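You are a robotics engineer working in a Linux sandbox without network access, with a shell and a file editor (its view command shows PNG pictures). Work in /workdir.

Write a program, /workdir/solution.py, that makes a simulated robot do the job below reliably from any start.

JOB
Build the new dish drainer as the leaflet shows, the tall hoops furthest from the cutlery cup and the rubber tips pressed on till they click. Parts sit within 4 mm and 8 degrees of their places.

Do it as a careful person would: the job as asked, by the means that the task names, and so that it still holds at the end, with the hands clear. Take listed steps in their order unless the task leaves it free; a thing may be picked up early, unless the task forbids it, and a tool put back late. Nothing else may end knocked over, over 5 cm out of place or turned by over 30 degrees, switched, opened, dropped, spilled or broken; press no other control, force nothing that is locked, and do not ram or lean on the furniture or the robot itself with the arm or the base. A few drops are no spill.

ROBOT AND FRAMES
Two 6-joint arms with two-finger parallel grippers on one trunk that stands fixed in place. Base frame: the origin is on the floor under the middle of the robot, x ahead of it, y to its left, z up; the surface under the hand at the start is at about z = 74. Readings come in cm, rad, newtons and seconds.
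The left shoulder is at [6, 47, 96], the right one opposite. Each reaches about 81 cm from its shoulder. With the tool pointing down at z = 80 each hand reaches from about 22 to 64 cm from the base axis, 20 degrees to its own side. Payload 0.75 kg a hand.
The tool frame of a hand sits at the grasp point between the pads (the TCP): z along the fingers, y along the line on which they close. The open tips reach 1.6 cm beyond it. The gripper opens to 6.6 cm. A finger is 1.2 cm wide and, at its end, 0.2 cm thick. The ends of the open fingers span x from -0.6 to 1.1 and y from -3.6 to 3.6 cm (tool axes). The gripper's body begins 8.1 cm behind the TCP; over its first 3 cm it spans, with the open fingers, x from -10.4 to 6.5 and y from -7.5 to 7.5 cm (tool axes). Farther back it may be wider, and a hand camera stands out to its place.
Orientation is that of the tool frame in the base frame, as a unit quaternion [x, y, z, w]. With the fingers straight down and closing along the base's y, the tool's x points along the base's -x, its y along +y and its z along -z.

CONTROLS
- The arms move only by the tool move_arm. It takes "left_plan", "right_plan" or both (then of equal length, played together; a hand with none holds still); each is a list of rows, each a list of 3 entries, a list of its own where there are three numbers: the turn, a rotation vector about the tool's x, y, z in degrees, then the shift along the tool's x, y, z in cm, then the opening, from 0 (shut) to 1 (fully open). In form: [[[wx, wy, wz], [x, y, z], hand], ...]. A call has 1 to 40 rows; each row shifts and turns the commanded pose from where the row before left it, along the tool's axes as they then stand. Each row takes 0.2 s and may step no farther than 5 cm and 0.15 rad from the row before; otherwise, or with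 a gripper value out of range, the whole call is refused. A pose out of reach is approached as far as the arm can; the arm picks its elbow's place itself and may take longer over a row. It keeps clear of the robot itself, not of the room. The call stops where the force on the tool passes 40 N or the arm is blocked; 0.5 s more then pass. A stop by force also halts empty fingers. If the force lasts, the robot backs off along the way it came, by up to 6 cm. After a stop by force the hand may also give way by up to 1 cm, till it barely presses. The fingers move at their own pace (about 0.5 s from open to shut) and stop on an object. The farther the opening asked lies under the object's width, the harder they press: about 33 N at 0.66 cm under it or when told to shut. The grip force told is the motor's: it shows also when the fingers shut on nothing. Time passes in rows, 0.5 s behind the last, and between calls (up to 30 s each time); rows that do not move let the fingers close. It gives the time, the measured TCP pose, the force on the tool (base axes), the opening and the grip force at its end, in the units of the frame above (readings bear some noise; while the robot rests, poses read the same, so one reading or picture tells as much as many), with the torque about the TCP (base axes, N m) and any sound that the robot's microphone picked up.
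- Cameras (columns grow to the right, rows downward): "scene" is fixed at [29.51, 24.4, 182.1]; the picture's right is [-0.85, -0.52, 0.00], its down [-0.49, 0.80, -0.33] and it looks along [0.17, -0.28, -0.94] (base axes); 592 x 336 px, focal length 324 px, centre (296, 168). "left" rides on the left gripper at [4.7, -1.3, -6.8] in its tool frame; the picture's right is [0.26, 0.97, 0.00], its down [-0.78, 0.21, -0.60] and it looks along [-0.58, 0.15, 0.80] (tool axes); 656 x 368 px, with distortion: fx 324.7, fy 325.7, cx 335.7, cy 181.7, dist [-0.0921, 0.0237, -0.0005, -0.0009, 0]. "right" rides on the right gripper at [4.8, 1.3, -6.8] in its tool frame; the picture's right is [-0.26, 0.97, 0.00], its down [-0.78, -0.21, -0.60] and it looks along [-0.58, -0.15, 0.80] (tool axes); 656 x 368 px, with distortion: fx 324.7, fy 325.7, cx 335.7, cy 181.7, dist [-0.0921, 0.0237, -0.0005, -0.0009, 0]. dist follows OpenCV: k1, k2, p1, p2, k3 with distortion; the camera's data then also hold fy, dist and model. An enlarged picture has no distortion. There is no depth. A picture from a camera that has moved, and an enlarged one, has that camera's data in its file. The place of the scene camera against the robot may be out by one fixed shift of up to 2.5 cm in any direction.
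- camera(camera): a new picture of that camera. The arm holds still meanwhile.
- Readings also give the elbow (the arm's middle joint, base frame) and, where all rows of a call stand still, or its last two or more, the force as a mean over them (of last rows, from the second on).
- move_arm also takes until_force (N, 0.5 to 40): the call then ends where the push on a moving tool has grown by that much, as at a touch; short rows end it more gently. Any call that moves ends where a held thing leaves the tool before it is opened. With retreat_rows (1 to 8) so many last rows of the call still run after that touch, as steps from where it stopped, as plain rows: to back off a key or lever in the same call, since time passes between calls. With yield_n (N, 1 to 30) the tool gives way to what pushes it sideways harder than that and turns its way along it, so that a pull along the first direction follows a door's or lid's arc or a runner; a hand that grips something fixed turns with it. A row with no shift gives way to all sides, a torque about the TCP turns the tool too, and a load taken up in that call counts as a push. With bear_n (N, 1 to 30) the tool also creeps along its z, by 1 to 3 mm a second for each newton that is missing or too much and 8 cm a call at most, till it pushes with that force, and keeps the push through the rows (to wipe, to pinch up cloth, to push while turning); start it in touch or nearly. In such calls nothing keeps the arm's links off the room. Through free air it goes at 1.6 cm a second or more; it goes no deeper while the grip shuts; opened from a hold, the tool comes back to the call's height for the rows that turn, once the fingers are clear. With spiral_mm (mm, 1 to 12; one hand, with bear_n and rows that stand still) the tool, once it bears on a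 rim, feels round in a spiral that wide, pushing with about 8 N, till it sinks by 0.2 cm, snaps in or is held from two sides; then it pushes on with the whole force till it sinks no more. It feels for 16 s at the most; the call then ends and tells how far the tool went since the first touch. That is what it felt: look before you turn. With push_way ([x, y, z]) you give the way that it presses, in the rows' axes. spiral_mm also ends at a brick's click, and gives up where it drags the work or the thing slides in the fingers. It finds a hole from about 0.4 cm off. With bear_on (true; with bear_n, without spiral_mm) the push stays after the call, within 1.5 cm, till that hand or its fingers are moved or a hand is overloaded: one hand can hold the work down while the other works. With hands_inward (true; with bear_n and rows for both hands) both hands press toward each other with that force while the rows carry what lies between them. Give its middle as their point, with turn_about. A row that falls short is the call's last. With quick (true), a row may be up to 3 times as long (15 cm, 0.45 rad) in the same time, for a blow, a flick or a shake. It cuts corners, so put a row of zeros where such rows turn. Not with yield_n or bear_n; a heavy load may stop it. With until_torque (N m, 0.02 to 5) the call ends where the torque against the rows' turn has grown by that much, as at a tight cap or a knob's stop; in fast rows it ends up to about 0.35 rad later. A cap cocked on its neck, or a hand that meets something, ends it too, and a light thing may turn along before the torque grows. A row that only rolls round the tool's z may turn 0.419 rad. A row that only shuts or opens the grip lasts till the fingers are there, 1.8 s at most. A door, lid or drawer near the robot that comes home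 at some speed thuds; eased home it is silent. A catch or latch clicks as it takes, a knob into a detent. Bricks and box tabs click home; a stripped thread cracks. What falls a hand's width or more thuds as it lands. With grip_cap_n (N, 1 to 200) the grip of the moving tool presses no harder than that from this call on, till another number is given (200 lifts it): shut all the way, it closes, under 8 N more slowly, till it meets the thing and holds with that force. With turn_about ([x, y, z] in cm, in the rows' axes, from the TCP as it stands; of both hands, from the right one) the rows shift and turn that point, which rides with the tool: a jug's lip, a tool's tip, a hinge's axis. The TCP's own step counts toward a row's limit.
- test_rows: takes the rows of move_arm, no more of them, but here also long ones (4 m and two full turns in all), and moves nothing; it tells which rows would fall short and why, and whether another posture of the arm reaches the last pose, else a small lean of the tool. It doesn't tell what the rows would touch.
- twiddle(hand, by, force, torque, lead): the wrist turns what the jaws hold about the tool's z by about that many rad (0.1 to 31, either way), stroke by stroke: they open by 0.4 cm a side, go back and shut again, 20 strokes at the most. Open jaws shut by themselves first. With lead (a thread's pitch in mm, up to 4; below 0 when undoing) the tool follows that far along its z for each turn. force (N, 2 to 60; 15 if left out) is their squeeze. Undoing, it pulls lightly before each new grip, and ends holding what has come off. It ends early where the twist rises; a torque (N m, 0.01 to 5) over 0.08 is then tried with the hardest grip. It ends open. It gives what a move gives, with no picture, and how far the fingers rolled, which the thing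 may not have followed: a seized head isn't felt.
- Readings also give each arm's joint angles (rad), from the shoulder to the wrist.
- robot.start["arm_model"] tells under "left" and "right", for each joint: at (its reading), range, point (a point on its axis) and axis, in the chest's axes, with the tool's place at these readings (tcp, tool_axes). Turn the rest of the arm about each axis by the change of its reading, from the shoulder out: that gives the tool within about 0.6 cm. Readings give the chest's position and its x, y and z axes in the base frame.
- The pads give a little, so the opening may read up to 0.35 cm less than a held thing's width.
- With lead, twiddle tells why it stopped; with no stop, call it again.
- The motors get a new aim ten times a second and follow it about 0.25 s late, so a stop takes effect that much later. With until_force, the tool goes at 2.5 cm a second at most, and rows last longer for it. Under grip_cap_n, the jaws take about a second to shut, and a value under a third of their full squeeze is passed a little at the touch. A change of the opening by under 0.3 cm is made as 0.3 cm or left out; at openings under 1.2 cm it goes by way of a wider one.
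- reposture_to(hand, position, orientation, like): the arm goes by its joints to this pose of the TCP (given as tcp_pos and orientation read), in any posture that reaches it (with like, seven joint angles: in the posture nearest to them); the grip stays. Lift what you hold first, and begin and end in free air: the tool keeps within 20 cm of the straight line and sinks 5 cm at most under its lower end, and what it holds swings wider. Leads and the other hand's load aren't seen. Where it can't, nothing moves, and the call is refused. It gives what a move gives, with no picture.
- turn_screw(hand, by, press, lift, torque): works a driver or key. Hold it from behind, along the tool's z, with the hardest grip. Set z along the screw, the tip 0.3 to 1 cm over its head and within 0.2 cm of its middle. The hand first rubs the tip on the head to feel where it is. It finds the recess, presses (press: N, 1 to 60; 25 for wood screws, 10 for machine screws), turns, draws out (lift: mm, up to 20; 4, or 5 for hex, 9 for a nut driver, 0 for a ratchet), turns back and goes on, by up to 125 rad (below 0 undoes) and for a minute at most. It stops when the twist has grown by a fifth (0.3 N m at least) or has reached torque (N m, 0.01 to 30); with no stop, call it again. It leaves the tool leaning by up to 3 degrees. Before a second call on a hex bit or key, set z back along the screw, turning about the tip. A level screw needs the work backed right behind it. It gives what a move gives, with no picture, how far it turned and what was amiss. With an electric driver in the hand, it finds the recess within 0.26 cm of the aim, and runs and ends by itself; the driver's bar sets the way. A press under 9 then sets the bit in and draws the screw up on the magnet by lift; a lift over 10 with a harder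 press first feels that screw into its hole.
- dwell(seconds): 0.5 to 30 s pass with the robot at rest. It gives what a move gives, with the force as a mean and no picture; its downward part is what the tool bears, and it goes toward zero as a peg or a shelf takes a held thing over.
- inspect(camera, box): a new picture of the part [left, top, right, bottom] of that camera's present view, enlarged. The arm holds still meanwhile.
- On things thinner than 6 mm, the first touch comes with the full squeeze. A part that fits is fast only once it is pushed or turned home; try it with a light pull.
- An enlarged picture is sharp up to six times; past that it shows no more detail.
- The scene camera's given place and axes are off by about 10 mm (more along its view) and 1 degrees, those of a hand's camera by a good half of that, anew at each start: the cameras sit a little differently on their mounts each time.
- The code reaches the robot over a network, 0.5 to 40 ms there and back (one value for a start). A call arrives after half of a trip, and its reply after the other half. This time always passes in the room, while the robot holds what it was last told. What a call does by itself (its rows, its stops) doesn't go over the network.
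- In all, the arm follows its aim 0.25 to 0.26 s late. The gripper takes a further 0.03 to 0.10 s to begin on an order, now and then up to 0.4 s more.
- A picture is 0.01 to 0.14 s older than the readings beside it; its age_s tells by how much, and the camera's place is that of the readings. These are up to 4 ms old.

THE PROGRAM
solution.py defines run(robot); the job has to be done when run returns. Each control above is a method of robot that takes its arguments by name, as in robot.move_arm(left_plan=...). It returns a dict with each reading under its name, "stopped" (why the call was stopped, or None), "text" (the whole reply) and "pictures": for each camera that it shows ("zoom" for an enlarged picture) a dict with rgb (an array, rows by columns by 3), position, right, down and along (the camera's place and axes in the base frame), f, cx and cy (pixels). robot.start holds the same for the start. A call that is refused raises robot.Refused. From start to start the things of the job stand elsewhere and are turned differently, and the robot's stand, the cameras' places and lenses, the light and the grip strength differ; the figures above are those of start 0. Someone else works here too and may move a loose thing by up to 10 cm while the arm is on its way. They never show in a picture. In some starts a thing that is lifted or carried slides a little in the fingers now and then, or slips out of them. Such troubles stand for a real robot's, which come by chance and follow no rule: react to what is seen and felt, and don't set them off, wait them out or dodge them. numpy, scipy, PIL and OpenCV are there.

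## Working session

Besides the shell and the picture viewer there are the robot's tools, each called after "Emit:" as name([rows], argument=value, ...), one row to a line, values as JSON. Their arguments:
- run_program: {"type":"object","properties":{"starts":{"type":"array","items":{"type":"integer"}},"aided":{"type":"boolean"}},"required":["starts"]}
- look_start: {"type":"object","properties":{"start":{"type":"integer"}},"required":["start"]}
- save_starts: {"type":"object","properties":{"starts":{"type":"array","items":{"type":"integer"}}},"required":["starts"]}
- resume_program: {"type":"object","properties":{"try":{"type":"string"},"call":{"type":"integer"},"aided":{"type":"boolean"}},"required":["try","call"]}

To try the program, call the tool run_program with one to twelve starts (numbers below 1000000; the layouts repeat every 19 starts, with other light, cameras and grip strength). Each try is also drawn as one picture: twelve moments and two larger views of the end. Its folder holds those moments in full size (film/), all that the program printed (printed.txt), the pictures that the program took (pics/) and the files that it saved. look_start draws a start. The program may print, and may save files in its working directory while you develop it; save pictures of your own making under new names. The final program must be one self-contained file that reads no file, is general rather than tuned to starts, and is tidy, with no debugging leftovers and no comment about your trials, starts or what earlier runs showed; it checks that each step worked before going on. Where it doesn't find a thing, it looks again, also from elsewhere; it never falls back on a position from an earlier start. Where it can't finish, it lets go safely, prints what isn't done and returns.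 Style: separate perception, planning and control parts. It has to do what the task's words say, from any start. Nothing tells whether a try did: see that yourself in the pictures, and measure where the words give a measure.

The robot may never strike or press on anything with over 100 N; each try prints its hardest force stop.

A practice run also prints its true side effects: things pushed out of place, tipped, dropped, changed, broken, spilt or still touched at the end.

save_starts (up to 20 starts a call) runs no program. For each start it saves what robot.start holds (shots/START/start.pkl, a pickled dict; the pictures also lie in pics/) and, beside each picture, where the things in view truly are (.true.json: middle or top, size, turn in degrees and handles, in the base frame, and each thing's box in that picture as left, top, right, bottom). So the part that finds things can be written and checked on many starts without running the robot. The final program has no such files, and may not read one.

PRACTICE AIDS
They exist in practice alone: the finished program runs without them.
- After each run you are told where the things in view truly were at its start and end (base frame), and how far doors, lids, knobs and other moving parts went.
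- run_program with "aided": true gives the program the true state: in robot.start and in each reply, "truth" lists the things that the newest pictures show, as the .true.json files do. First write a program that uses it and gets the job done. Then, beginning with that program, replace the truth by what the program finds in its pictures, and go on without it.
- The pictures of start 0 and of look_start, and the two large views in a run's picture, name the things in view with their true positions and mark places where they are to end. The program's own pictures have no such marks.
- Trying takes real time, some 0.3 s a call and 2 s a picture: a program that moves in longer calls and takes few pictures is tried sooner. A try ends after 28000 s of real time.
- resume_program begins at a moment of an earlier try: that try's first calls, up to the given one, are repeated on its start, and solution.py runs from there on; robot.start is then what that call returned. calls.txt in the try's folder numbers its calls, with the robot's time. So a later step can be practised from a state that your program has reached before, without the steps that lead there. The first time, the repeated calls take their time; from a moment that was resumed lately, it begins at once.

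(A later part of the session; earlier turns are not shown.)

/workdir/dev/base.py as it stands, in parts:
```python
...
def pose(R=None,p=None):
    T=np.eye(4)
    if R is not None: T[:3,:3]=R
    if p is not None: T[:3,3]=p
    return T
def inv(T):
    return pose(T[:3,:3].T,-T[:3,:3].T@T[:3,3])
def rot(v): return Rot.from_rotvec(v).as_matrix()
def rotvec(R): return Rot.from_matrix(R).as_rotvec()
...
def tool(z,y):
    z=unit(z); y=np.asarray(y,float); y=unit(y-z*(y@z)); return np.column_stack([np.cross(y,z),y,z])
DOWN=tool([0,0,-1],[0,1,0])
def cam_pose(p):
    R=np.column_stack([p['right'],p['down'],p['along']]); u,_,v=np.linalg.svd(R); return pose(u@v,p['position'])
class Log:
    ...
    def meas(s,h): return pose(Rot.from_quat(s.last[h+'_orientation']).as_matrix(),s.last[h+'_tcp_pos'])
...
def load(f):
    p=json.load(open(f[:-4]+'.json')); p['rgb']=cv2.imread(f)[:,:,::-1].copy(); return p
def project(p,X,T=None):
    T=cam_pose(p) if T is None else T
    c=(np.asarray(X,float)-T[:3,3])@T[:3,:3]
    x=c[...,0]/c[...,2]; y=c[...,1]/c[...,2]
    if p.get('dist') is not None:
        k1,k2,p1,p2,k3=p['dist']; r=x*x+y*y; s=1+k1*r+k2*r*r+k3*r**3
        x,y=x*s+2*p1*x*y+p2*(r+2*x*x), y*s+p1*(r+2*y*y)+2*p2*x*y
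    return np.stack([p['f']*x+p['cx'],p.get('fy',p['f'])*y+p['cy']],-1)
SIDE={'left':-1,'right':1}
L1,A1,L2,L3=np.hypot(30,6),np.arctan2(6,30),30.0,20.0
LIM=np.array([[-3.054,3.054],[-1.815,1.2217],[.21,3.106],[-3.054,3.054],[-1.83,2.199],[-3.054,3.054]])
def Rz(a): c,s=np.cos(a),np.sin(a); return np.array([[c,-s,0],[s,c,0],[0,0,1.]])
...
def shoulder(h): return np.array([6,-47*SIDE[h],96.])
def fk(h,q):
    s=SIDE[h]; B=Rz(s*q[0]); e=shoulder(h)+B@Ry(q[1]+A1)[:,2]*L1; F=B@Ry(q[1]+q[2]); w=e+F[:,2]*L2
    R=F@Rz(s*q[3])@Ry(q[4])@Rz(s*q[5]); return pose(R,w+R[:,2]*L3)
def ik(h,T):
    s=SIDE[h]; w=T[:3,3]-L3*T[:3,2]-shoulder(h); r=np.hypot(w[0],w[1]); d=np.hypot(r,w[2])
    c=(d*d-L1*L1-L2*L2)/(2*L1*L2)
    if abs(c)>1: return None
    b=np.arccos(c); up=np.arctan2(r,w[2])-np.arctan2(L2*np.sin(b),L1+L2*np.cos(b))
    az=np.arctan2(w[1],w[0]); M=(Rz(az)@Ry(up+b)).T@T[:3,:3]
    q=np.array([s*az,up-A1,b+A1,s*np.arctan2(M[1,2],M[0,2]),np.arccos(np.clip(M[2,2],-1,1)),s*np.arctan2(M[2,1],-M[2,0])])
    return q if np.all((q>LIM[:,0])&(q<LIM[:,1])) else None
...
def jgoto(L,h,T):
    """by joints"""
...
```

View /workdir/view/t.png

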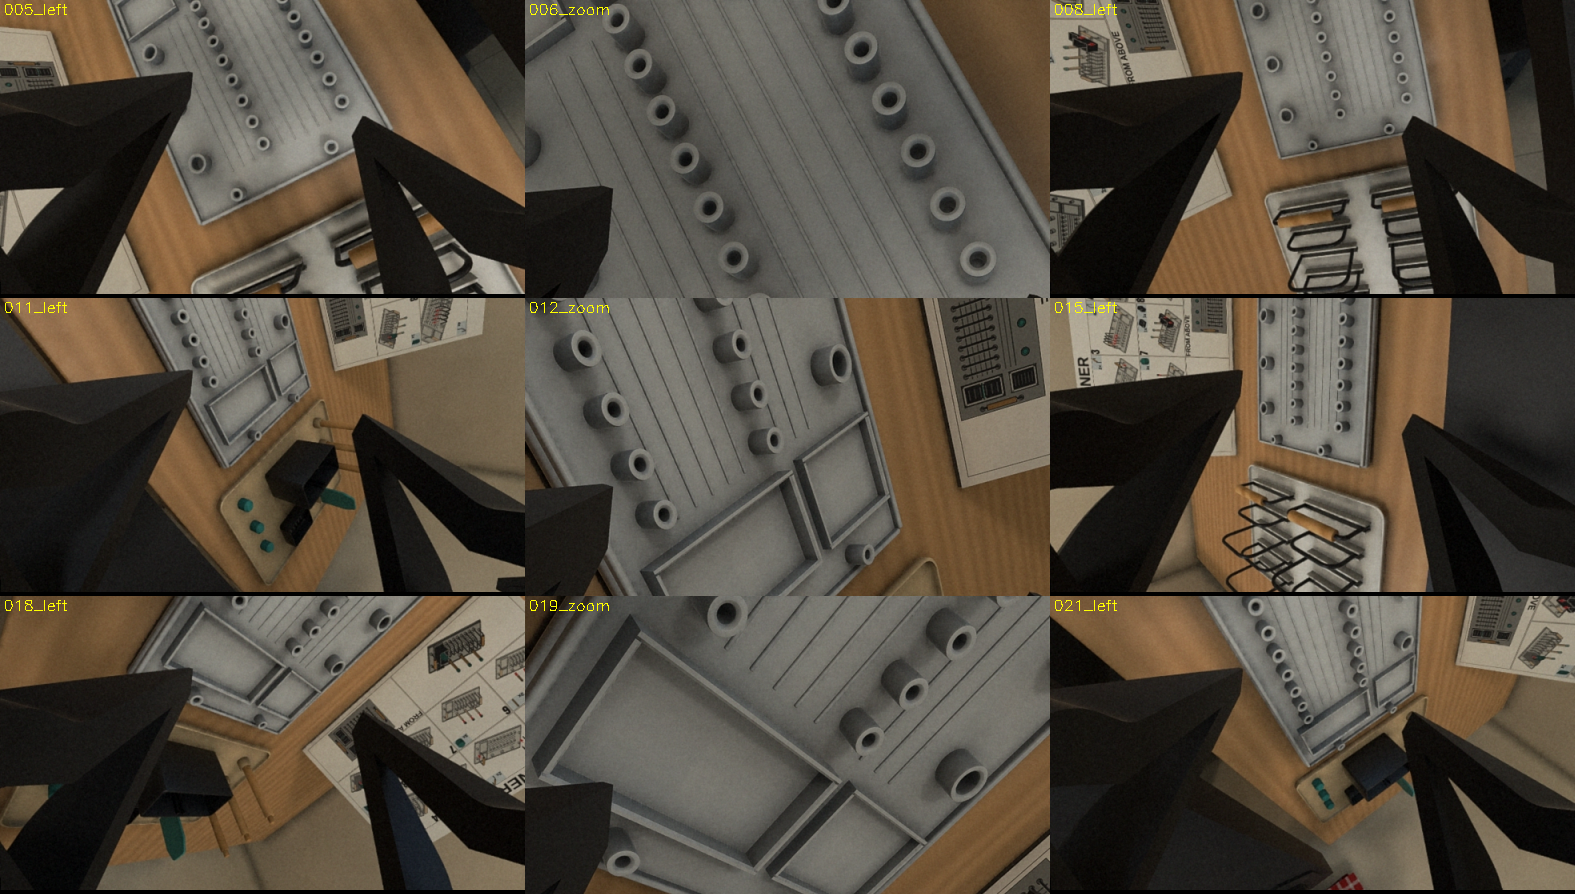

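```bash
cd /workdir; cat > dev/rings.py <<'E'
from base import *
from scipy.optimize import least_squares
from scipy import ndimage as ndi
def sockets(g):
    S=[]
    for i in range(8):
        for s in(-1,1): S.append([g['u0']+g['du']*i,g['v0']+s*g['hv'],g['zh'],g['ri'],g['ro']])
    for a in(-1,1):
        for s in(-1,1): S.append([a*g['ua'],s*g['va'],g['za'],g['ri'],g['ro']])
    for i in range(3): S.append([g['up']+g['dp']*i,g['vp'],g['zp'],g['rpi'],g['rpo']])
    return np.array(S)
G0=dict(u0=-12.8,du=2.66,v0=-4.2,hv=4.6,zh=2.6,ri=.35,ro=.72,ua=16.4,va=5.6,za=2.6,up=-11.1,dp=7.65,vp=8.2,zp=3.0,rpi=.78,rpo=1.15)
def sample(img,uv):
    return ndi.map_coordinates(img,[uv[...,1],uv[...,0]],order=1,mode='constant',cval=np.nan)
def gray(p): return p['rgb'].astype(np.float32).mean(2)
def detect(p,T,z,ri,ro):
    res=.1; u,v=np.meshgrid(np.arange(-28,28,res),np.arange(-22,22,res))
    X=np.stack([u,v,np.full_like(u,z)],-1); c=(X-T[:3,3])@T[:3,:3]
    m=project(p,X,T).astype(np.float32); m[(c[...,2]<3)|(np.hypot(c[...,0],c[...,1])>1.3*c[...,2])]=-50
    I=np.log(cv2.remap(gray(p),m[...,0],m[...,1],cv2.INTER_LINEAR)+10)
    I=cv2.GaussianBlur(I,(0,0),.7); rm=(ri+ro)/2/res; ii=ri*.5/res
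    def sh(r,a): return cv2.warpAffine(I,np.float32([[1,0,r*np.cos(a)],[0,1,r*np.sin(a)]]),I.shape[::-1],flags=cv2.INTER_LINEAR|cv2.WARP_INVERSE_MAP)
    A=np.arange(12)*np.pi/6; D=np.array([sh(rm,a)-sh(ii,a) for a in A]); Rg=np.array([sh(rm,a) for a in A])
    R=D.min(0)*.5+.5*D.mean(0)-Rg.std(0); R[D.min(0)<.03]=0
    pk=(R==cv2.dilate(R,np.ones((9,9),np.uint8)))&(R>.12)
    return m[pk],R[pk]
def move(T,x): return T@pose(rot(x[:3]),x[3:6])
def pnp(p,T0,X,uv,sig=(.06,1.0),T1=None):
    w=np.array([1/sig[0]]*3+[1/sig[1]]*3)
    f=lambda x: np.r_[(project(p,X,move(T0,x))-uv).ravel()/(p['f']/400),x*w]
    r=least_squares(f,np.zeros(6),method='lm'); return move(T0,r.x),r.cost
def match(p,T0,S):
    uv=np.vstack([detect(p,T0,S[0,2],S[0,3],S[0,4])[0],detect(p,T0,S[-1,2],S[-1,3],S[-1,4])[0]])
    if len(uv)<5: return None
    X=S[:,:3]; P=project(p,X,T0); best=[]; seen=set(); k=p['f']/325
    for i in range(len(uv)):
        for j in range(len(X)):
            d=uv[i]-P[j]
            if np.linalg.norm(d)>55*k: continue
            D=np.linalg.norm(P[:,None]+d-uv[None],axis=2); m=D.min(1)<7*k
            if m.sum()<4: continue
            key=tuple(zip(np.where(m)[0],D.argmin(1)[m]))
            if key in seen: continue
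            seen.add(key)
            for tol in(6,4,2.5):
                T,c=pnp(p,T0,X[m],uv[D.argmin(1)[m]]); D=np.linalg.norm(project(p,X,T)[:,None]-uv[None],axis=2); m=D.min(1)<tol*k
                if m.sum()<4: break
            else: best.append((m.sum()-.15*c,m.sum(),T,m))
    if not best: return None
    return max(best,key=lambda b:b[0])
def ring_edges(p,T,S,m,outer=False):
    """measured points of the hole edges: socket index, angle, pixel"""
    I=cv2.GaussianBlur(gray(p),(0,0),.6); out=[]
    for j in np.where(m)[0]:
        a=np.arange(24)*np.pi/12; r=S[j,4 if outer else 3]+np.linspace(-.18,.18,37)
        X=S[j,:3]+r[None,:,None]*np.stack([np.cos(a),np.sin(a),0*a],-1)[:,None]
        uv=project(p,X,T); v=sample(I,uv)
        if np.isnan(v).any(): continue
        g=ndi.gaussian_filter1d(v,2,axis=1,order=1,mode='nearest')*(-1 if outer else 1); k=g.argmax(1)
        for n in range(24):
            if 3<k[n]<33 and g[n,k[n]]>(.3 if outer else .5): out.append((j,a[n],*uv[n,k[n]],outer))
    return np.array(out).reshape(-1,5)
def back(p,T,uv,z):
    K=np.array([[p['f'],0,p['cx']],[0,p.get('fy',p['f']),p['cy']],[0,0,1]])
    n=cv2.undistortPointsIter(uv[:,None].astype(float),K,np.array(p.get('dist',np.zeros(5)),float) if p.get('dist') is not None else np.zeros(5),None,None,(3,20,1e-9))[:,0]
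    return np.c_[n,np.ones(len(n))]
def ring_res(T,S,E,rays):
    j=E[:,0].astype(int); d=rays@T[:3,:3].T; t=(S[j,2]-T[2,3])/d[:,2]; P=T[:3,3]+d*t[:,None]
    return (np.hypot(P[:,0]-S[j,0],P[:,1]-S[j,1])-np.where(E[:,4]>0,S[j,4],S[j,3]))
def refine(p,T,S,m):
    for it in range(3):
        E=ring_edges(p,T,S,m); rays=back(p,T,E[:,2:4],0)
        r=least_squares(lambda x: np.r_[ring_res(move(T,x),S+np.array([0,0,0,x[6],0]),E,rays)/.02,x[:6]*.3],np.zeros(7),loss='soft_l1'); T=move(T,r.x)
    return T,E,rays,r.x[6]
E
cat > /tmp/a.py <<'E'
import sys; sys.path.insert(0,'/workdir/dev')
from rings import *
S=sockets(G0); out=[]
for st,(x,y,a) in {5:(40.9,-3,-91),3:(43.8,-4.6,-95)}.items():
    Td=pose(Rz(np.radians(a)),[x,y,74])
    items=pickle.load(open(f'runs/006_start{st}/items.pkl','rb'))
    for k,it in enumerate(items):
        p=it['pic']; T0=inv(Td)@cam_pose(p)
        if it['box'] is not None and prev is not None:
            T=prev; P=project(p,S[:,:3],T); m=(P[:,0]>0)&(P[:,0]<656)&(P[:,1]>0)&(P[:,1]<368)&pm
            if m.sum()<4: continue
        else:
            b=match(p,T0,S); prev=None
            if b is None or b[1]<7: print(st,k,'fail'); continue
            T,m=b[2:]
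        T,E,rays,dr=refine(p,T,S,m); prev=T; pm=m
        if it['box'] is not None:
            E=np.vstack([E,ring_edges(p,T,S,m,True)]); rays=back(p,T,E[:,2:4],0)
        D=inv(T0)@T
        out.append(dict(st=st,k=k,cam=it['cam'],zoom=it['box'] is not None,T=T,E=E,rays=rays,read=it['read'],T0=cam_pose(p),Td=Td,cmd=it['cmd']))
        if k%6==0: print(st,k,it['cam'],it['box'] is not None,m.sum(),np.degrees(rotvec(D[:3,:3])),D[:3,3],round(dr,3),np.std(ring_res(T,S,E,rays)).round(3))
pickle.dump(out,open('/tmp/pnp.pkl','wb'))
E
time python3 /tmp/a.py
```

```text
5 0 left False 17 [-1.741  0.661  0.382] [ 0.27  -0.313 -0.555] 0.002 0.047
5 6 left False 7 [-2.583  3.392  1.624] [-1.957 -0.64  -0.751] -0.01 0.05
5 12 left False 17 [2.397 0.337 0.138] [ 0.151  1.01  -0.865] 0.007 0.043
5 18 left False 19 [1.531 2.579 0.279] [-0.762  0.932 -0.8  ] 0.0 0.041
5 24 left False 14 [-1.151  2.03  -0.17 ] [-0.409 -0.162 -0.238] 0.001 0.054
5 30 left False 21 [ 0.891 -1.404 -1.452] [ 0.24   0.095 -1.541] -0.025 0.064
5 36 left False 18 [ 0.635 -1.995 -0.871] [ 0.785  0.304 -0.594] 0.018 0.048
5 42 left False 18 [ 1.584 -0.841 -0.993] [ 0.088  0.564 -0.789] 0.009 0.048
5 48 right False 21 [ 3.513  1.316 -7.581] [-0.532  1.511 -0.02 ] -0.026 0.055
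5 54 right False 17 [-2.283  6.189 -6.756] [-0.79  -1.833 -0.065] -0.024 0.051
5 60 right False 16 [-10.131   0.194  -3.184] [ 1.438 -7.942 -0.821] -0.03 0.085
5 66 right False 18 [ 2.646  3.94  -7.487] [-1.262  0.576 -0.041] -0.025 0.041
5 72 right False 17 [ 3.369  2.57  -7.386] [-1.414  0.617 -0.555] -0.032 0.047
5 75 fail
5 76 fail
5 78 right False 17 [-1.182  6.247 -4.774] [-0.683 -0.436  1.032] -0.013 0.038
5 84 right False 17 [-3.441  2.549 -4.662] [-0.043 -1.281  0.768] -0.005 0.044
3 0 left False 14 [ 2.625 -1.566 -6.343] [-0.217  0.638 -2.013] -0.005 0.054
3 6 left False 12 [ 2.272  7.105 -0.769] [-3.764  1.696 -2.112] -0.003 0.052
3 12 left False 18 [-2.551  5.441 -3.973] [-1.698  0.15  -0.648] 0.003 0.043
3 18 left False 13 [-2.502  6.529 -3.405] [-1.229 -0.472 -1.721] -0.01 0.05
3 24 left False 11 [ 7.793  3.073 -1.652] [-2.874  4.656  0.813] 0.027 0.049
3 30 fail
3 31 fail
3 36 left False 12 [-3.524 -0.058 -6.1  ] [-1.495 -1.187 -0.577] -0.01 0.042
3 42 left False 21 [ 3.74  -0.498 -6.206] [-0.844 -1.716 -1.595] -0.031 0.055
3 48 right False 18 [ 2.862  1.777 -2.013] [-0.949  0.636 -0.525] -0.008 0.046
3 54 right False 14 [-2.058  2.875 -0.672] [-0.438  0.217  0.907] 0.004 0.036
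3 60 right False 11 [-0.93   3.446 -0.599] [-0.274  0.308  0.361] 0.004 0.04
3 66 right False 19 [3.249 2.282 0.144] [-0.666  0.978 -0.471] -0.006 0.041
3 72 right False 19 [ 1.795 -1.42  -3.838] [1.041 0.49  0.253] -0.012 0.056
3 78 right False 21 [ 3.364  1.773 -2.168] [ 0.927 -0.023  0.22 ] -0.027 0.067
3 84 right False 20 [ 4.584 -0.041 -0.618] [-0.078  1.64  -0.479] -0.003 0.051
real	1m42.153s
user	1m30.268s
sys	0m4.727s
```

```bash
cd /workdir; cat > /tmp/b.py <<'E'
import sys; sys.path.insert(0,'/workdir/dev')
from rings import *
V=pickle.load(open('/tmp/pnp.pkl','rb'))
V=[v for v in V if len(set(v['E'][:,0]))>=8]
keys=[k for k in G0 if k not in('hv','zp')]
g=dict(G0)
# alternate with Schur: gauss-newton, numeric
def res(v,g,T): return ring_res(T,sockets(g),v['E'],v['rays'])
for it in range(8):
    H=np.zeros((len(keys),)*2); b=np.zeros(len(keys)); st=[]
    for v in V:
        r=res(v,g,v['T']); s=.02 if v['zoom'] else .035; w=1/s**2/(1+(r/s)**2)
        Jg=np.array([(res(v,{**g,k:g[k]+1e-4},v['T'])-r)/1e-4 for k in keys]).T
        Jt=np.array([(res(v,g,move(v['T'],e*1e-5))-r)/1e-5 for e in np.eye(6)]).T
        A=Jt.T@(w[:,None]*Jt); B=Jt.T@(w[:,None]*Jg); c=Jt.T@(w*r)
        H+=Jg.T@(w[:,None]*Jg)-B.T@np.linalg.solve(A,B); b+=Jg.T@(w*r)-B.T@np.linalg.solve(A,c); st.append((A,B,c)); v['rms']=np.median(abs(r))
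    i=keys.index('v0')
    d=-np.linalg.solve(H+np.eye(len(keys))*1e-3,b)
    for v,(A,B,c) in zip(V,st): v['T']=move(v['T'],-np.linalg.solve(A,c+B@d))
    for k,x in zip(keys,d): g[k]+=x
    if it==3: V=[v for v in V if v['rms']<.03]
print({k:round(float(x),3) for k,x in g.items()},len(V)); print(np.sqrt(np.diag(np.linalg.inv(H))))
print(np.round([v['rms'] for v in V],3))
pickle.dump(V,open('/tmp/pnp2.pkl','wb'))
E
time python3 /tmp/b.py
```

```text
{'u0': -12.778, 'du': 2.658, 'v0': -4.092, 'hv': 4.6, 'zh': 2.878, 'ri': 0.341, 'ro': 0.714, 'ua': 16.358, 'va': 5.624, 'za': 2.881, 'up': -11.209, 'dp': 7.656, 'vp': 8.343, 'zp': 3.0, 'rpi': 0.763, 'rpo': 1.133} 130
[0.002 0.    0.001 0.003 0.    0.    0.002 0.001 0.003 0.003 0.002 0.002 0.001 0.001]
[0.019 0.014 0.027 0.021 0.02  0.031 0.024 0.016 0.015 0.018 0.024 0.02  0.021 0.026 0.019 0.015 0.026 0.028 0.017 0.02  0.013 0.014 0.018 0.014 0.022 0.026 0.016 0.022 0.015 0.026 0.01  0.016 0.013
 0.013 0.024 0.019 0.009 0.023 0.023 0.027 0.017 0.021 0.02  0.009 0.025 0.017 0.013 0.022 0.024 0.024 0.022 0.023 0.024 0.018 0.025 0.028 0.018 0.026 0.021 0.015 0.02  0.021 0.022 0.01  0.021 0.015
 0.02  0.014 0.026 0.023 0.019 0.027 0.019 0.022 0.023 0.013 0.019 0.027 0.021 0.017 0.014 0.018 0.014 0.025 0.023 0.029 0.014 0.027 0.021 0.028 0.019 0.013 0.019 0.016 0.022 0.021 0.023 0.019 0.021
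 0.016 0.016 0.028 0.013 0.019 0.013 0.014 0.027 0.021 0.024 0.013 0.014 0.021 0.016 0.022 0.015 0.013 0.023 0.022 0.016 0.017 0.027 0.016 0.023 0.017 0.014 0.021 0.018 0.015 0.019 0.018]
real	0m2.125s
user	0m1.960s
sys	0m0.120s
```

```bash
cd /workdir; sed -i 's/^G0=.*/G0=dict(u0=-12.5,du=2.6,v0=-4.0,hv=4.5,zh=2.88,ri=.335,ro=.70,ua=16.0,va=5.5,za=2.88,up=-11.0,dp=7.5,vp=8.2,zp=3.0,rpi=.75,rpo=1.1)/' dev/rings.py; sed -i "s/^keys=.*/keys=[k for k in G0 if k not in('hv','zp')]\nfor v in V: v['T'][:3,3]=(v['T'][:3,3]-[0,0,2.6])*.978+[0,0,2.88]/" /tmp/b.py; python3 /tmp/b.py | head -1
cat > /tmp/c.py <<'E'
import sys; sys.path.insert(0,'/workdir/dev')
from rings import *
V=pickle.load(open('/tmp/pnp2.pkl','rb'))
def joints(h,v):
    T=pose(Rot.from_quat(v['read'][h+'_orientation']).as_matrix(),v['read'][h+'_tcp_pos'])
    return ik(h,T),T
def levers(h,q):
    s=SIDE[h]; B=Rz(s*q[0]); S=shoulder(h); e=S+B@Ry(q[1]+A1)[:,2]*L1; F=B@Ry(q[1]+q[2]); w=e+F[:,2]*L2
    G=F@Rz(s*q[3]); R=G@Ry(q[4])@Rz(s*q[5]); pts=[S,S,e,w,w,w]; ax=[np.array([0,0,s]),B[:,1],B[:,1],s*F[:,2],G[:,1],s*R[:,2]]
    ms=[(1,(S+e)/2,.8),(2,(e+w)/2,.8),(5,w+R[:,2]*9-R[:,0]*1,.9)]
    return np.array([sum(m*ax[i]@np.cross(c-pts[i],[0,0,-1]) for k,c,m in ms if k>=i) for i in range(6)])*.0981
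for st in(5,3):
  for h in('left','right'):
    W=[v for v in V if v['st']==st and v['cam']==h and not v['zoom']]
    for v in W:
        v['q'],v['Tr']=joints(h,v); v['tau']=levers(h,v['q']); v['qc']=ik(h,v['cmd'][h])
    M=inv(W[0]['Tr'])@W[0]['T0']
    def f(x,mode):
        r=[]
        for v in W:
            dq=x[:6].copy()
            if mode>=1: dq+=x[18:24]*v['tau']
            if mode>=2: dq+=x[24:30]*np.tanh(v['tau']/.1)
            if mode>=3: dq+=x[30:36]*np.tanh((v['qc']-v['q'])/.002)
            C=move(fk(h,v['q']+dq)@M,x[6:12]); D=inv(C)@move(v['Td'],x[12:18])@v['T']
            # error at the seen point
            pt=inv(v['T'])@np.array([0,-2,3,1.]); r+=list(rotvec(D[:3,:3])/.003)+list((D@pt-pt)[:3]/.05)
        return np.r_[r,x[:6]/.1,x[6:9]/.02,x[9:12]/.5,x[12:14]/.002,x[14]/.01,x[15:18]/[.1,.1,.1],x[18:]/.05]
    for mode in range(4):
        r=least_squares(f,np.zeros(36),args=(mode,),loss='soft_l1'); x=r.x; e=r.fun[:6*len(W)].reshape(-1,6)
        print(st,h,mode,len(W),'rot',np.degrees(np.median(abs(e[:,:3]),0)*.003*1.48),'pos',np.median(abs(e[:,3:]),0)*.05*1.48,'dq',np.degrees(x[:6]).round(2),'mount',np.degrees(x[6:9]).round(2),x[9:12].round(2),'deck',x[15:18].round(2))
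        if mode: print('      ',np.degrees(x[18:18+6*mode]).round(2))
E
time python3 /tmp/c.py
```

```text
{'u0': -12.499, 'du': 2.6, 'v0': -4.002, 'hv': 4.5, 'zh': 2.898, 'ri': 0.333, 'ro': 0.701, 'ua': 16.0, 'va': 5.5, 'za': 2.898, 'up': -10.966, 'dp': 7.491, 'vp': 8.163, 'zp': 3.0, 'rpi': 0.746, 'rpo': 1.106} 132
5 left 0 28 rot [0.106 0.133 0.065] pos [0.026 0.013 0.017] dq [ 0.53  0.04  0.17 -1.72 -0.36  1.48] mount [0.51 0.16 0.21] [-0.35  0.17 -0.35] deck [-0.05 -0.02 -0.02]
5 left 1 28 rot [0.096 0.152 0.073] pos [0.027 0.015 0.016] dq [ 0.53  0.1   0.15 -1.72 -0.34  1.48] mount [0.5  0.16 0.21] [-0.35  0.18 -0.36] deck [-0.04 -0.02 -0.  ]
       [ 0.   -0.01 -0.01 -0.04 -0.07  0.76]
5 left 2 28 rot [0.095 0.151 0.069] pos [0.025 0.016 0.015] dq [ 0.53  0.08  0.11 -1.72 -0.34  1.48] mount [0.5  0.16 0.21] [-0.35  0.18 -0.36] deck [-0.04 -0.02 -0.  ]
       [ 0.   -0.01 -0.   -0.03 -0.11  0.23  0.    0.02  0.03 -0.01  0.01  0.06]
5 left 3 28 rot [0.098 0.148 0.061] pos [0.021 0.023 0.018] dq [ 0.53  0.07  0.11 -1.72 -0.33  1.49] mount [0.5  0.16 0.21] [-0.35  0.17 -0.35] deck [-0.04 -0.02 -0.01]
       [-0.   -0.   -0.   -0.06 -0.03  0.23  0.    0.02  0.03  0.   -0.01  0.04  0.01  0.    0.01  0.02  0.02  0.03]
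5 right 0 20 rot [0.136 0.151 0.076] pos [0.028 0.027 0.033] dq [ 1.51  0.17 -0.01 -3.72 -0.78 -3.96] mount [ 0.74  0.   -0.36] [ 0.44 -0.18  0.71] deck [-0.04  0.03  0.02]
5 right 1 20 rot [0.159 0.158 0.077] pos [0.038 0.019 0.023] dq [ 1.54  0.06  0.31 -3.75 -0.78 -3.98] mount [ 0.77  0.01 -0.35] [ 0.43 -0.21  0.77] deck [-0.02  0.01 -0.04]
       [-0.    0.   -0.06  0.28  0.06 -0.56]
5 right 2 20 rot [0.167 0.148 0.067] pos [0.03  0.021 0.021] dq [ 1.54  0.07  0.24 -3.75 -0.78 -3.96] mount [ 0.77  0.01 -0.35] [ 0.43 -0.21  0.76] deck [-0.02  0.01 -0.04]
       [-0.    0.   -0.06  0.43 -0.12 -0.04  0.    0.02  0.06 -0.05  0.04 -0.06]
5 right 3 20 rot [0.152 0.149 0.088] pos [0.028 0.022 0.029] dq [ 1.54  0.06  0.17 -3.75 -0.74 -3.99] mount [ 0.78  0.01 -0.36] [ 0.43 -0.2   0.76] deck [-0.01  0.   -0.04]
       [-0.    0.   -0.04  0.48  0.12 -0.04  0.    0.02  0.04 -0.05 -0.01 -0.03 -0.02  0.02  0.02  0.    0.05  0.01]
3 left 0 24 rot [0.145 0.106 0.133] pos [0.018 0.02  0.038] dq [-1.81 -0.21  0.31  5.57 -0.59  1.95] mount [-0.19 -0.08  0.02] [-0.36 -0.36 -0.37] deck [ 0.32  0.1  -0.23]
3 left 1 24 rot [0.145 0.103 0.133] pos [0.018 0.022 0.035] dq [-1.79 -0.29  0.22  5.58 -0.57  1.95] mount [-0.2  -0.09  0.01] [-0.35 -0.32 -0.44] deck [ 0.35  0.1  -0.04]
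       [-0.    0.    0.02 -0.21 -0.24 -0.25]
3 left 2 24 rot [0.134 0.101 0.122] pos [0.013 0.027 0.035] dq [-1.78 -0.23  0.22  5.58 -0.57  1.96] mount [-0.19 -0.09  0.01] [-0.36 -0.32 -0.43] deck [ 0.36  0.1  -0.05]
       [-0.    0.    0.   -0.29 -0.    0.56 -0.   -0.06  0.06  0.03 -0.05 -0.11]
3 left 3 24 rot [0.14  0.099 0.093] pos [0.02  0.012 0.031] dq [-1.77 -0.2   0.17  5.61 -0.57  1.96] mount [-0.2  -0.09  0.01] [-0.36 -0.33 -0.43] deck [ 0.39  0.11 -0.05]
       [-0.   -0.    0.01 -0.26 -0.01  0.55 -0.   -0.05  0.04  0.03 -0.06 -0.1  -0.01 -0.01  0.   -0.05  0.   -0.01]
3 right 0 27 rot [0.091 0.086 0.078] pos [0.021 0.014 0.018] dq [ 0.95  0.16 -0.22 -3.17  0.74  0.13] mount [ 0.57  0.1  -0.02] [0.2  0.27 0.57] deck [ 0.1  -0.04  0.09]
3 right 1 27 rot [0.072 0.089 0.071] pos [0.021 0.015 0.015] dq [ 0.95  0.32 -0.32 -3.17  0.74  0.12] mount [ 0.58  0.1  -0.02] [0.2  0.24 0.62] deck [ 0.09 -0.04 -0.02]
       [-0.   -0.01  0.01  0.12  0.15  0.29]
3 right 2 27 rot [0.063 0.088 0.065] pos [0.019 0.017 0.016] dq [ 0.95  0.26 -0.32 -3.17  0.75  0.11] mount [ 0.58  0.1  -0.02] [0.2  0.25 0.62] deck [ 0.09 -0.04 -0.01]
       [-0.   -0.01  0.03  0.21  0.36 -0.09  0.    0.06 -0.08 -0.04 -0.04  0.06]
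3 right 3 27 rot [0.068 0.088 0.072] pos [0.02  0.018 0.016] dq [ 0.95  0.26 -0.33 -3.17  0.76  0.11] mount [ 0.58  0.1  -0.03] [0.2  0.24 0.62] deck [ 0.08 -0.04 -0.01]
       [-0.   -0.01  0.03  0.2   0.43 -0.12  0.    0.06 -0.08 -0.03 -0.05  0.03  0.01 -0.   -0.01  0.01  0.01  0.02]
real	0m33.147s
user	0m33.283s
sys	0m0.036s
```

```bash
cd /workdir
cat > /tmp/d.py <<'E'
import sys; sys.path.insert(0,'/workdir/dev')
from base import *
def jac(h,q):
    T=fk(h,q); J=np.zeros((6,6))
    for i in range(6):
        U=fk(h,q+np.eye(6)[i]*1e-6); J[:3,i]=(U[:3,3]-T[:3,3])/1e-6/100; J[3:,i]=rotvec(U[:3,:3]@T[:3,:3].T)/1e-6
    return J
for st in(5,3):
  items=pickle.load(open(f'runs/006_start{st}/items.pkl','rb'))
  for h in('left','right'):
    E=[];Tq=[];Q=[]
    for it in items:
        if it['cam']!=h or it['box'] is not None: continue
        r=it['read']; T=pose(Rot.from_quat(r[h+'_orientation']).as_matrix(),r[h+'_tcp_pos'])
        q=ik(h,T); qc=ik(h,it['cmd'][h]); 
        E.append(qc-q); Tq.append(jac(h,q).T@np.r_[r[h+'_contact_force'],r[h+'_torque']]); Q.append(q-np.delete(r[h+'_joint angles'],2))
    E=np.array(E);Tq=np.array(Tq)
    print(st,h,'q vs reading',np.mean(Q,0)*1e3,np.std(Q,0)*1e3)
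    print('  err mrad pct10',np.percentile(E,10,0)*1e3,'90',np.percentile(E,90,0)*1e3)
    print('  tau pct10',np.percentile(Tq,10,0),'90',np.percentile(Tq,90,0))
    print('  K',[np.polyfit(E[:,i],-Tq[:,i],1).round(2).tolist() for i in range(6)],[np.corrcoef(E[:,i],-Tq[:,i])[0,1].round(2) for i in range(6)])
E
python3 /tmp/d.py
```

```text
5 left q vs reading [ 0.089 -2.201  2.22   0.427  0.008  0.976] [0.804 1.289 2.555 1.649 2.095 1.542]
  err mrad pct10 [ -4.438 -19.94   -5.359  -6.321 -12.849  -6.142] 90 [ 6.578  3.786 24.895 10.431  0.254  9.435]
  tau pct10 [-1.349 -0.752 -2.556 -0.483 -2.173 -0.16 ] 90 [1.344 1.678 3.653 0.451 2.873 0.14 ]
  K [[14.28, 0.02], [-1.33, -0.57], [62.51, -0.61], [16.05, -0.02], [15.98, -0.07], [10.46, -0.01]] [np.float64(0.06), np.float64(-0.01), np.float64(0.28), np.float64(0.29), np.float64(0.04), np.float64(0.59)]
5 right q vs reading [-0.092 -2.02   1.422  0.328  0.392  0.626] [0.742 1.243 1.734 1.656 1.395 2.007]
  err mrad pct10 [ -6.821 -14.584  -6.636  -6.97   -8.903 -13.349] 90 [ 4.9    7.477  8.875 10.493  3.25   8.137]
  tau pct10 [-1.406  0.028 -3.263 -0.292 -2.344 -0.191] 90 [1.396 2.019 4.204 0.433 3.679 0.152]
  K [[114.64, 0.2], [-23.97, -0.93], [32.5, -0.67], [9.8, -0.03], [88.97, -0.21], [11.91, 0.04]] [np.float64(0.41), np.float64(-0.29), np.float64(0.11), np.float64(0.22), np.float64(0.23), np.float64(0.78)]
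3 left q vs reading [-0.106 -1.938  1.92   0.461  0.058  0.624] [0.65  1.052 1.683 1.343 1.618 1.381]
  err mrad pct10 [ -4.888 -18.313  -7.002  -0.497 -10.435  -9.007] 90 [ 5.075  3.635 10.518 11.595 -0.791  7.504]
  tau pct10 [-1.874 -0.1   -2.693 -0.535 -2.196 -0.207] 90 [1.135 2.245 3.86  0.533 2.958 0.17 ]
  K [[25.91, 0.3], [9.66, -0.8], [184.02, -1.22], [15.38, -0.14], [113.1, 0.12], [11.38, 0.03]] [np.float64(0.09), np.float64(0.11), np.float64(0.51), np.float64(0.22), np.float64(0.21), np.float64(0.57)]
3 right q vs reading [-0.037 -1.623  1.13   0.242  0.675  0.632] [0.702 0.898 1.722 1.158 1.697 1.229]
  err mrad pct10 [ -4.754 -23.275  -0.512  -5.332 -11.957  -9.172] 90 [ 4.972  2.249 15.441  5.723 -1.274  8.302]
  tau pct10 [-1.393 -0.242 -3.388 -0.208 -2.809 -0.146] 90 [1.204 1.44  3.971 0.407 3.117 0.143]
  K [[51.38, 0.16], [-9.71, -0.63], [55.79, -0.01], [7.89, -0.06], [134.67, 1.24], [12.24, -0.0]] [np.float64(0.18), np.float64(-0.12), np.float64(0.15), np.float64(0.15), np.float64(0.3), np.float64(0.76)]
```

```bash
cd /workdir; sed -i 's/np.hypot(30,6),np.arctan2(6,30)/np.hypot(30,5.955),np.arctan2(5.955,30)/' dev/base.py; cat > solution.py <<'E'
import sys; sys.path.insert(0,'/workdir/dev')
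from base import *
def run(robot):
    sys.stdout=open('log.txt','w',buffering=1)
    L=Log(robot); h='left'; rng=np.random.default_rng(0)
    def play(qs):
        Ts=[L.cmd[h]]+[fk(h,q) for q in qs]; D=[inv(a)@b for a,b in zip(Ts,Ts[1:])]
        L.last=robot.move_arm(**{h+'_plan':[[np.degrees(rotvec(d[:3,:3])).tolist(),d[:3,3].tolist(),1] for d in D]}); L.cmd[h]=Ts[-1]
        return ik(h,L.meas(h))
    for T in (pose(DOWN,[38,15,92]),pose(tool([.7,0,-.7],[0,-1,0]),[50,2,90])):
        jgoto(L,h,T); q0=ik(h,T); print('q0',q0)
        for s in(1,-1,1):
            play([q0+s*.03]*4); q=play([q0+s*.015,q0,q0,q0]); print('from',s,(q-q0)*1e3)
            for t in(.5,1,3,8):
                L.last=robot.dwell(seconds=t); print('   ',t,(ik(h,L.meas(h))-q0)*1e3)
        print('ramp')
        for k in list(range(0,-20,-2))+list(range(-20,10,2)):
            q=play([q0+k*1e-3]); print(k,(q-q0)*1e3,L.last['left_joint angles'],L.last['left_contact_force'],L.last['left_torque'])
        print('dither')
        for k in range(6):
            play([q0+rng.normal(size=6)*.02]*3)
            A=np.array([.01,.02,.02,.015,.012,.015])
            q=play([q0+A*(1-i/10)*(-1)**i for i in range(10) for _ in range(2)]+[q0]); print((q-q0)*1e3,L.meas(h)[:3,3]-T[:3,3])
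E
```

```text
(no output)
```

Emit:
run_program(starts=[5])

```text
start 5: the program ran to its end; ended at 220 s after 112 calls; force stops 0; side effects: none; picture: runs/007_start5/film.png
truly, at the start (base frame, cm): drainer deck middle [40.9, -3.0, 75.5], turned -91.0 degrees; tall plate hoop middle [50.0, 40.0, 79.3], turned -90.0 degrees; tall plate hoop middle [34.7, 31.3, 79.3], turned -90.0 degrees; tall plate hoop middle [50.1, 31.4, 79.3], turned -90.0 degrees; tall plate hoop middle [34.6, 39.9, 79.3], turned -90.0 degrees; low saucer hoop middle [50.0, 35.7, 77.6], turned -90.0 degrees; low saucer hoop middle [34.7, 27.0, 77.6], turned -90.0 degrees; low saucer hoop middle [50.1, 27.1, 77.6], turned -90.0 degrees; low saucer hoop middle [34.6, 35.6, 77.6], turned -90.0 degrees; beech drainer handle middle [50.1, 22.8, 77.4], turned -90.0 degrees; beech drainer handle middle [34.7, 22.7, 77.4], turned -90.0 degrees; beech glass post middle [52.2, -28.9, 80.4], turned -93.0 degrees; beech glass post middle [51.9, -34.4, 80.4], turned -93.0 degrees; beech glass post middle [51.7, -39.9, 80.4], turned -93.0 degrees; black cutlery cup middle [39.8, -30.3, 78.4], turned -93.0 degrees; teal cutlery divider middle [44.7, -42.6, 79.3], turned -93.0 degrees
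truly, at the end (base frame, cm): drainer deck middle [40.9, -3.0, 75.5], turned -91.0 degrees; tall plate hoop middle [50.0, 40.0, 79.3], turned -90.0 degrees; tall plate hoop middle [34.7, 31.3, 79.3], turned -90.0 degrees; tall plate hoop middle [50.1, 31.4, 79.3], turned -90.0 degrees; tall plate hoop middle [34.6, 39.9, 79.3], turned -90.0 degrees; low saucer hoop middle [50.0, 35.7, 77.6], turned -90.0 degrees; low saucer hoop middle [34.7, 27.0, 77.6], turned -90.0 degrees; low saucer hoop middle [50.1, 27.1, 77.6], turned -90.0 degrees; low saucer hoop middle [34.6, 35.6, 77.6], turned -90.0 degrees; beech drainer handle middle [50.1, 22.8, 77.4], turned -90.0 degrees; beech drainer handle middle [34.7, 22.7, 77.4], turned -90.0 degrees; beech glass post middle [52.2, -28.9, 80.4], turned -93.0 degrees; beech glass post middle [51.9, -34.4, 80.4], turned -93.0 degrees; beech glass post middle [51.7, -39.9, 80.4], turned -93.0 degrees; black cutlery cup middle [39.8, -30.3, 78.4], turned -93.0 degrees; teal cutlery divider middle [44.7, -42.6, 79.3], turned -93.0 degrees
```

```bash
cd /workdir; cat $(ls -d runs/* | tail -1)/log.txt | cut -c1-175 | awk 'NR<=62 || NR>=107 || (NR>=63 && NR<=74)'
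```

```text
left 1.8 cmd [38. 15. 92.] err [ 0.05 -0.08  0.56] [-0.573 -0.458  0.458] q [0.784, 0.375, 0.0, 1.508, 0.003, 1.246, 0.789] F [0.7, -0.9, 2.6] 6.59 
q0 [ 0.785  0.386  1.509 -0.     1.247  0.785]
from 1 [ 0.759 11.408  8.791  4.539  3.833  3.279]
    0.5 [ 0.447 11.966  6.834  4.529  5.234  2.976]
    1 [-0.03  11.839  5.957  6.028  4.819  4.015]
    3 [0.132 8.444 7.092 4.531 2.838 4.662]
    8 [-0.173  6.52   5.517  4.512  0.682  4.367]
from -1 [-8.131 -7.247 -6.709  1.564  4.067 -6.615]
    0.5 [-8.133 -7.496 -5.615  1.565  3.222 -6.619]
    1 [-7.978 -7.518 -4.879  1.563  2.508 -6.464]
    3 [-7.512 -7.999 -3.418  1.559  1.527 -5.999]
    8 [-6.26  -7.182 -1.925  1.53   2.043 -4.739]
from 1 [-1.901 17.745  5.034  7.479  4.089  1.653]
    0.5 [-2.665 17.177  4.87   8.921  3.426 -1.583]
    1 [-1.886 16.477  3.13   7.45   4.441 -0.311]
    3 [-2.982 16.124  0.498  8.932  6.016  0.13 ]
    8 [-3.909 13.183 -1.213  8.919  5.021 -0.778]
ramp
0 [-4.064 13.187 -1.926  8.914  5.73  -0.925] [0.782, 0.4, 0.0, 1.508, 0.009, 1.251, 0.784] [1.7, -2.5, -3.2] [-0.04, 0.08, 0.11]
-2 [-3.121 12.047 -0.885 -0.013  0.151  0.883] [0.782, 0.4, 0.0, 1.506, 0.0, 1.25, 0.784] [4.0, -3.6, -3.0] [0.03, 0.09, 0.11]
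-4 [-3.272  9.807 -2.27   1.488 -3.292  0.247] [0.782, 0.396, 0.0, 1.506, 0.002, 1.243, 0.784] [5.9, -6.4, -3.2] [0.04, 0.14, 0.08]
-6 [-4.672  9.273 -3.882  1.48  -1.144 -1.148] [0.782, 0.394, 0.0, 1.506, 0.002, 1.243, 0.782] [1.0, -1.9, -4.9] [-0.14, 0.01, 0.15]
-8 [-4.827  7.814 -2.608  0.011 -8.034 -2.83 ] [0.78, 0.394, 0.0, 1.506, 0.002, 1.239, 0.78] [3.5, -3.3, -3.0] [0.06, 0.15, 0.09]
-10 [-7.013  5.409 -3.674 -5.94  -7.426 -5.096] [0.778, 0.393, 0.0, 1.504, -0.005, 1.239, 0.778] [0.6, -0.9, -5.1] [-0.11, -0.05, 0.09]
-12 [-6.707  2.331 -4.358 -5.906 -9.319 -4.807] [0.778, 0.389, 0.0, 1.504, -0.005, 1.237, 0.778] [1.9, -2.4, -4.3] [0.0, 0.1, 0.17]
-14 [-11.698   0.925  -6.979  -5.779 -10.976  -9.846] [0.773, 0.387, 0.0, 1.501, -0.005, 1.237, 0.775] [0.5, -0.3, -5.2] [-0.06, -0.01, 0.12]
-16 [-12.631  -0.45  -10.964  -8.651 -14.134  -9.866] [0.773, 0.386, 0.0, 1.499, -0.009, 1.23, 0.773] [2.7, -3.3, -4.1] [0.02, 0.13, 0.12]
-18 [-14.208  -3.67  -10.665 -10.048 -15.483 -11.004] [0.771, 0.382, 0.0, 1.497, -0.009, 1.232, 0.773] [0.0, -1.6, -5.2] [-0.09, -0.01, 0.15]
-20 [-19.446  -8.051 -10.476 -11.071 -21.291 -21.907] [0.766, 0.379, 0.0, 1.497, -0.01, 1.227, 0.761] [2.3, -2.1, -3.6] [0.0, 0.14, 0.01]
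-18 [-20.455 -10.843  -9.425 -12.341 -23.852 -26.505] [0.766, 0.377, 0.0, 1.497, -0.014, 1.225, 0.761] [3.2, -3.7, -3.8] [-0.13, -0.01, 0.02]
-16 [-19.59  -10.179 -12.105 -12.671 -13.311 -19.61 ] [0.766, 0.377, 0.0, 1.497, -0.014, 1.232, 0.766] [-0.2, 0.9, -4.2] [-0.06, -0.1, -0.03]
-14 [-18.818 -10.975 -11.149 -14.175 -14.898 -18.354] [0.766, 0.377, 0.0, 1.497, -0.014, 1.232, 0.766] [3.1, -2.0, -0.5] [0.04, 0.02, -0.11]
-12 [-17.873 -11.913  -9.695 -11.256 -15.346 -16.324] [0.768, 0.377, 0.0, 1.497, -0.01, 1.234, 0.768] [2.8, -1.4, 0.8] [0.15, 0.02, -0.1]
-10 [-16.614 -10.792  -9.064  -9.834 -15.65  -15.504] [0.77, 0.375, 0.0, 1.499, -0.009, 1.23, 0.768] [1.9, -0.5, -0.8] [0.02, -0.15, -0.1]
-8 [-16.269  -9.386 -11.147  -4.022  -6.399 -15.016] [0.77, 0.377, 0.0, 1.499, -0.003, 1.239, 0.77] [1.3, 0.0, 1.1] [0.08, -0.03, -0.13]
-6 [-13.003 -11.035  -6.892  -4.188  -3.337 -11.699] [0.771, 0.377, 0.0, 1.499, -0.003, 1.246, 0.771] [-6.2, 6.7, -0.8] [-0.03, -0.14, -0.15]
-4 [-10.483  -9.345  -9.89   -2.736  -3.419  -9.633] [0.775, 0.377, 0.0, 1.499, -0.003, 1.243, 0.775] [0.0, 1.4, 1.3] [0.05, -0.07, -0.13]
-2 [-8.75  -7.784 -9.274 -1.342 -1.336 -6.333] [0.777, 0.379, 0.0, 1.499, -0.002, 1.244, 0.777] [-0.9, 1.6, 2.6] [0.01, -0.14, -0.13]
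0 [-7.342 -6.008 -8.306  3.056  3.021 -6.29 ] [0.778, 0.38, 0.0, 1.501, 0.003, 1.25, 0.777] [-0.3, 1.4, 2.0] [-0.03, -0.14, -0.16]
2 [-3.755 -5.096 -2.764  3.018 -0.613 -4.705] [0.782, 0.38, 0.0, 1.506, 0.003, 1.246, 0.78] [2.4, -1.7, 3.7] [0.17, 0.04, -0.13]
4 [-2.658 -4.913 -1.655  7.46   2.346 -3.001] [0.782, 0.382, 0.0, 1.508, 0.009, 1.25, 0.78] [1.7, 0.1, 2.8] [0.04, -0.1, -0.06]
6 [ 2.183  0.683 -0.332  7.468  9.534  1.838] [0.787, 0.387, 0.0, 1.508, 0.009, 1.257, 0.785] [-0.9, 2.7, 2.3] [-0.06, -0.03, -0.09]
8 [3.749 0.508 5.227 7.498 4.139 3.357] [0.789, 0.387, 0.0, 1.515, 0.009, 1.251, 0.787] [1.5, -1.4, 3.4] [0.09, 0.12, -0.11]
dither
[-2.18   8.388 -5.278  4.468  1.14  -1.607] [ 0.08 -0.06 -0.23]
[-1.41   4.851  2.843  2.989 -2.037  1.625] [-0.04  0.05 -0.3 ]
[-0.313 -1.966  5.593  2.987 -3.636  6.726] [-0.09  0.03 -0.07]
[-1.406  4.535  0.873  2.985 -2.577 -0.367] [ 0.01  0.   -0.23]
[-0.467  3.591 -3.604  4.475 -1.405  2.106] [ 0.04 -0.13 -0.06]
[-1.094  3.121 -1.442  4.471  2.566 -0.515] [-0.04 -0.01 -0.1 ]
left 113.5 cmd [50.  2. 90.] err [0.17 0.3  0.09] [-0.307  0.333  0.741] q [0.979, 0.778, 0.0, 1.093, -0.805, 0.949, -1.768] F [-6.9, 10.7, 1.4] 6.59 
q0 [ 0.985  0.782  1.091 -0.812  0.947 -1.772]
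from 1 [-0.782 25.87   3.101 10.769  1.    -1.21 ]
    0.5 [-0.577 24.893  1.994  9.574  2.219 -1.564]
    1 [-0.443 24.081  1.606  8.39   0.955 -0.715]
    3 [-0.823 23.814 -1.578  8.448  0.903 -2.277]
    8 [-1.318 20.062 -4.439  9.376  2.486 -1.825]
from -1 [ -4.002   1.045 -18.878   7.311   4.671  -7.113]
    0.5 [ -3.573   2.09  -19.811   6.692   6.696  -7.156]
    1 [ -3.27    2.84  -19.832   6.464   5.65   -8.228]
    3 [ -2.787   4.431 -20.752   5.352   8.077  -5.77 ]
    8 [ -3.455   4.227 -17.346   9.387   5.588  -8.541]
from 1 [ 2.449 29.464 -4.619 14.46  10.939 -3.061]
    0.5 [ 2.243 29.561 -6.563 15.418 12.091 -4.843]
    1 [ 1.92  28.118 -6.649 16.696 11.123 -5.966]
    3 [ 1.816 26.1   -6.29  12.669  9.504 -3.913]
    8 [ 1.612 23.725 -9.486 11.664 10.329 -1.51 ]
ramp
0 [ 1.612 23.462 -9.686 11.898 10.652 -1.917] [0.986, 0.806, 0.0, 1.08, -0.801, 0.958, -1.777] [3.1, -3.8, -3.9] [-0.07, 0.06, 0.11]
-2 [  1.452  23.774 -11.426   5.597   4.289  -3.248] [0.986, 0.806, 0.0, 1.08, -0.806, 0.951, -1.777] [5.4, -10.0, -3.7] [-0.03, 0.12, 0.17]
-4 [ 1.273 22.799 -9.822 -0.18   3.176 -4.09 ] [0.986, 0.806, 0.0, 1.08, -0.813, 0.951, -1.777] [2.5, -4.0, -5.1] [-0.06, 0.12, 0.07]
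-6 [ -2.506  20.991 -11.81    0.91   -0.073  -6.272] [0.983, 0.803, 0.0, 1.08, -0.813, 0.946, -1.777] [5.8, -8.8, -4.6] [0.01, 0.17, 0.14]
-8 [ -3.558  21.587 -15.731   2.528   2.557 -12.53 ] [0.981, 0.803, 0.0, 1.079, -0.813, 0.946, -1.782] [2.5, -4.7, -5.0] [-0.01, 0.0, 0.14]
-10 [ -4.732  18.764 -14.842  -0.507  -2.207 -13.044] [0.981, 0.801, 0.0, 1.077, -0.813, 0.944, -1.785] [0.1, -0.6, -5.5] [-0.07, -0.08, 0.0]
```

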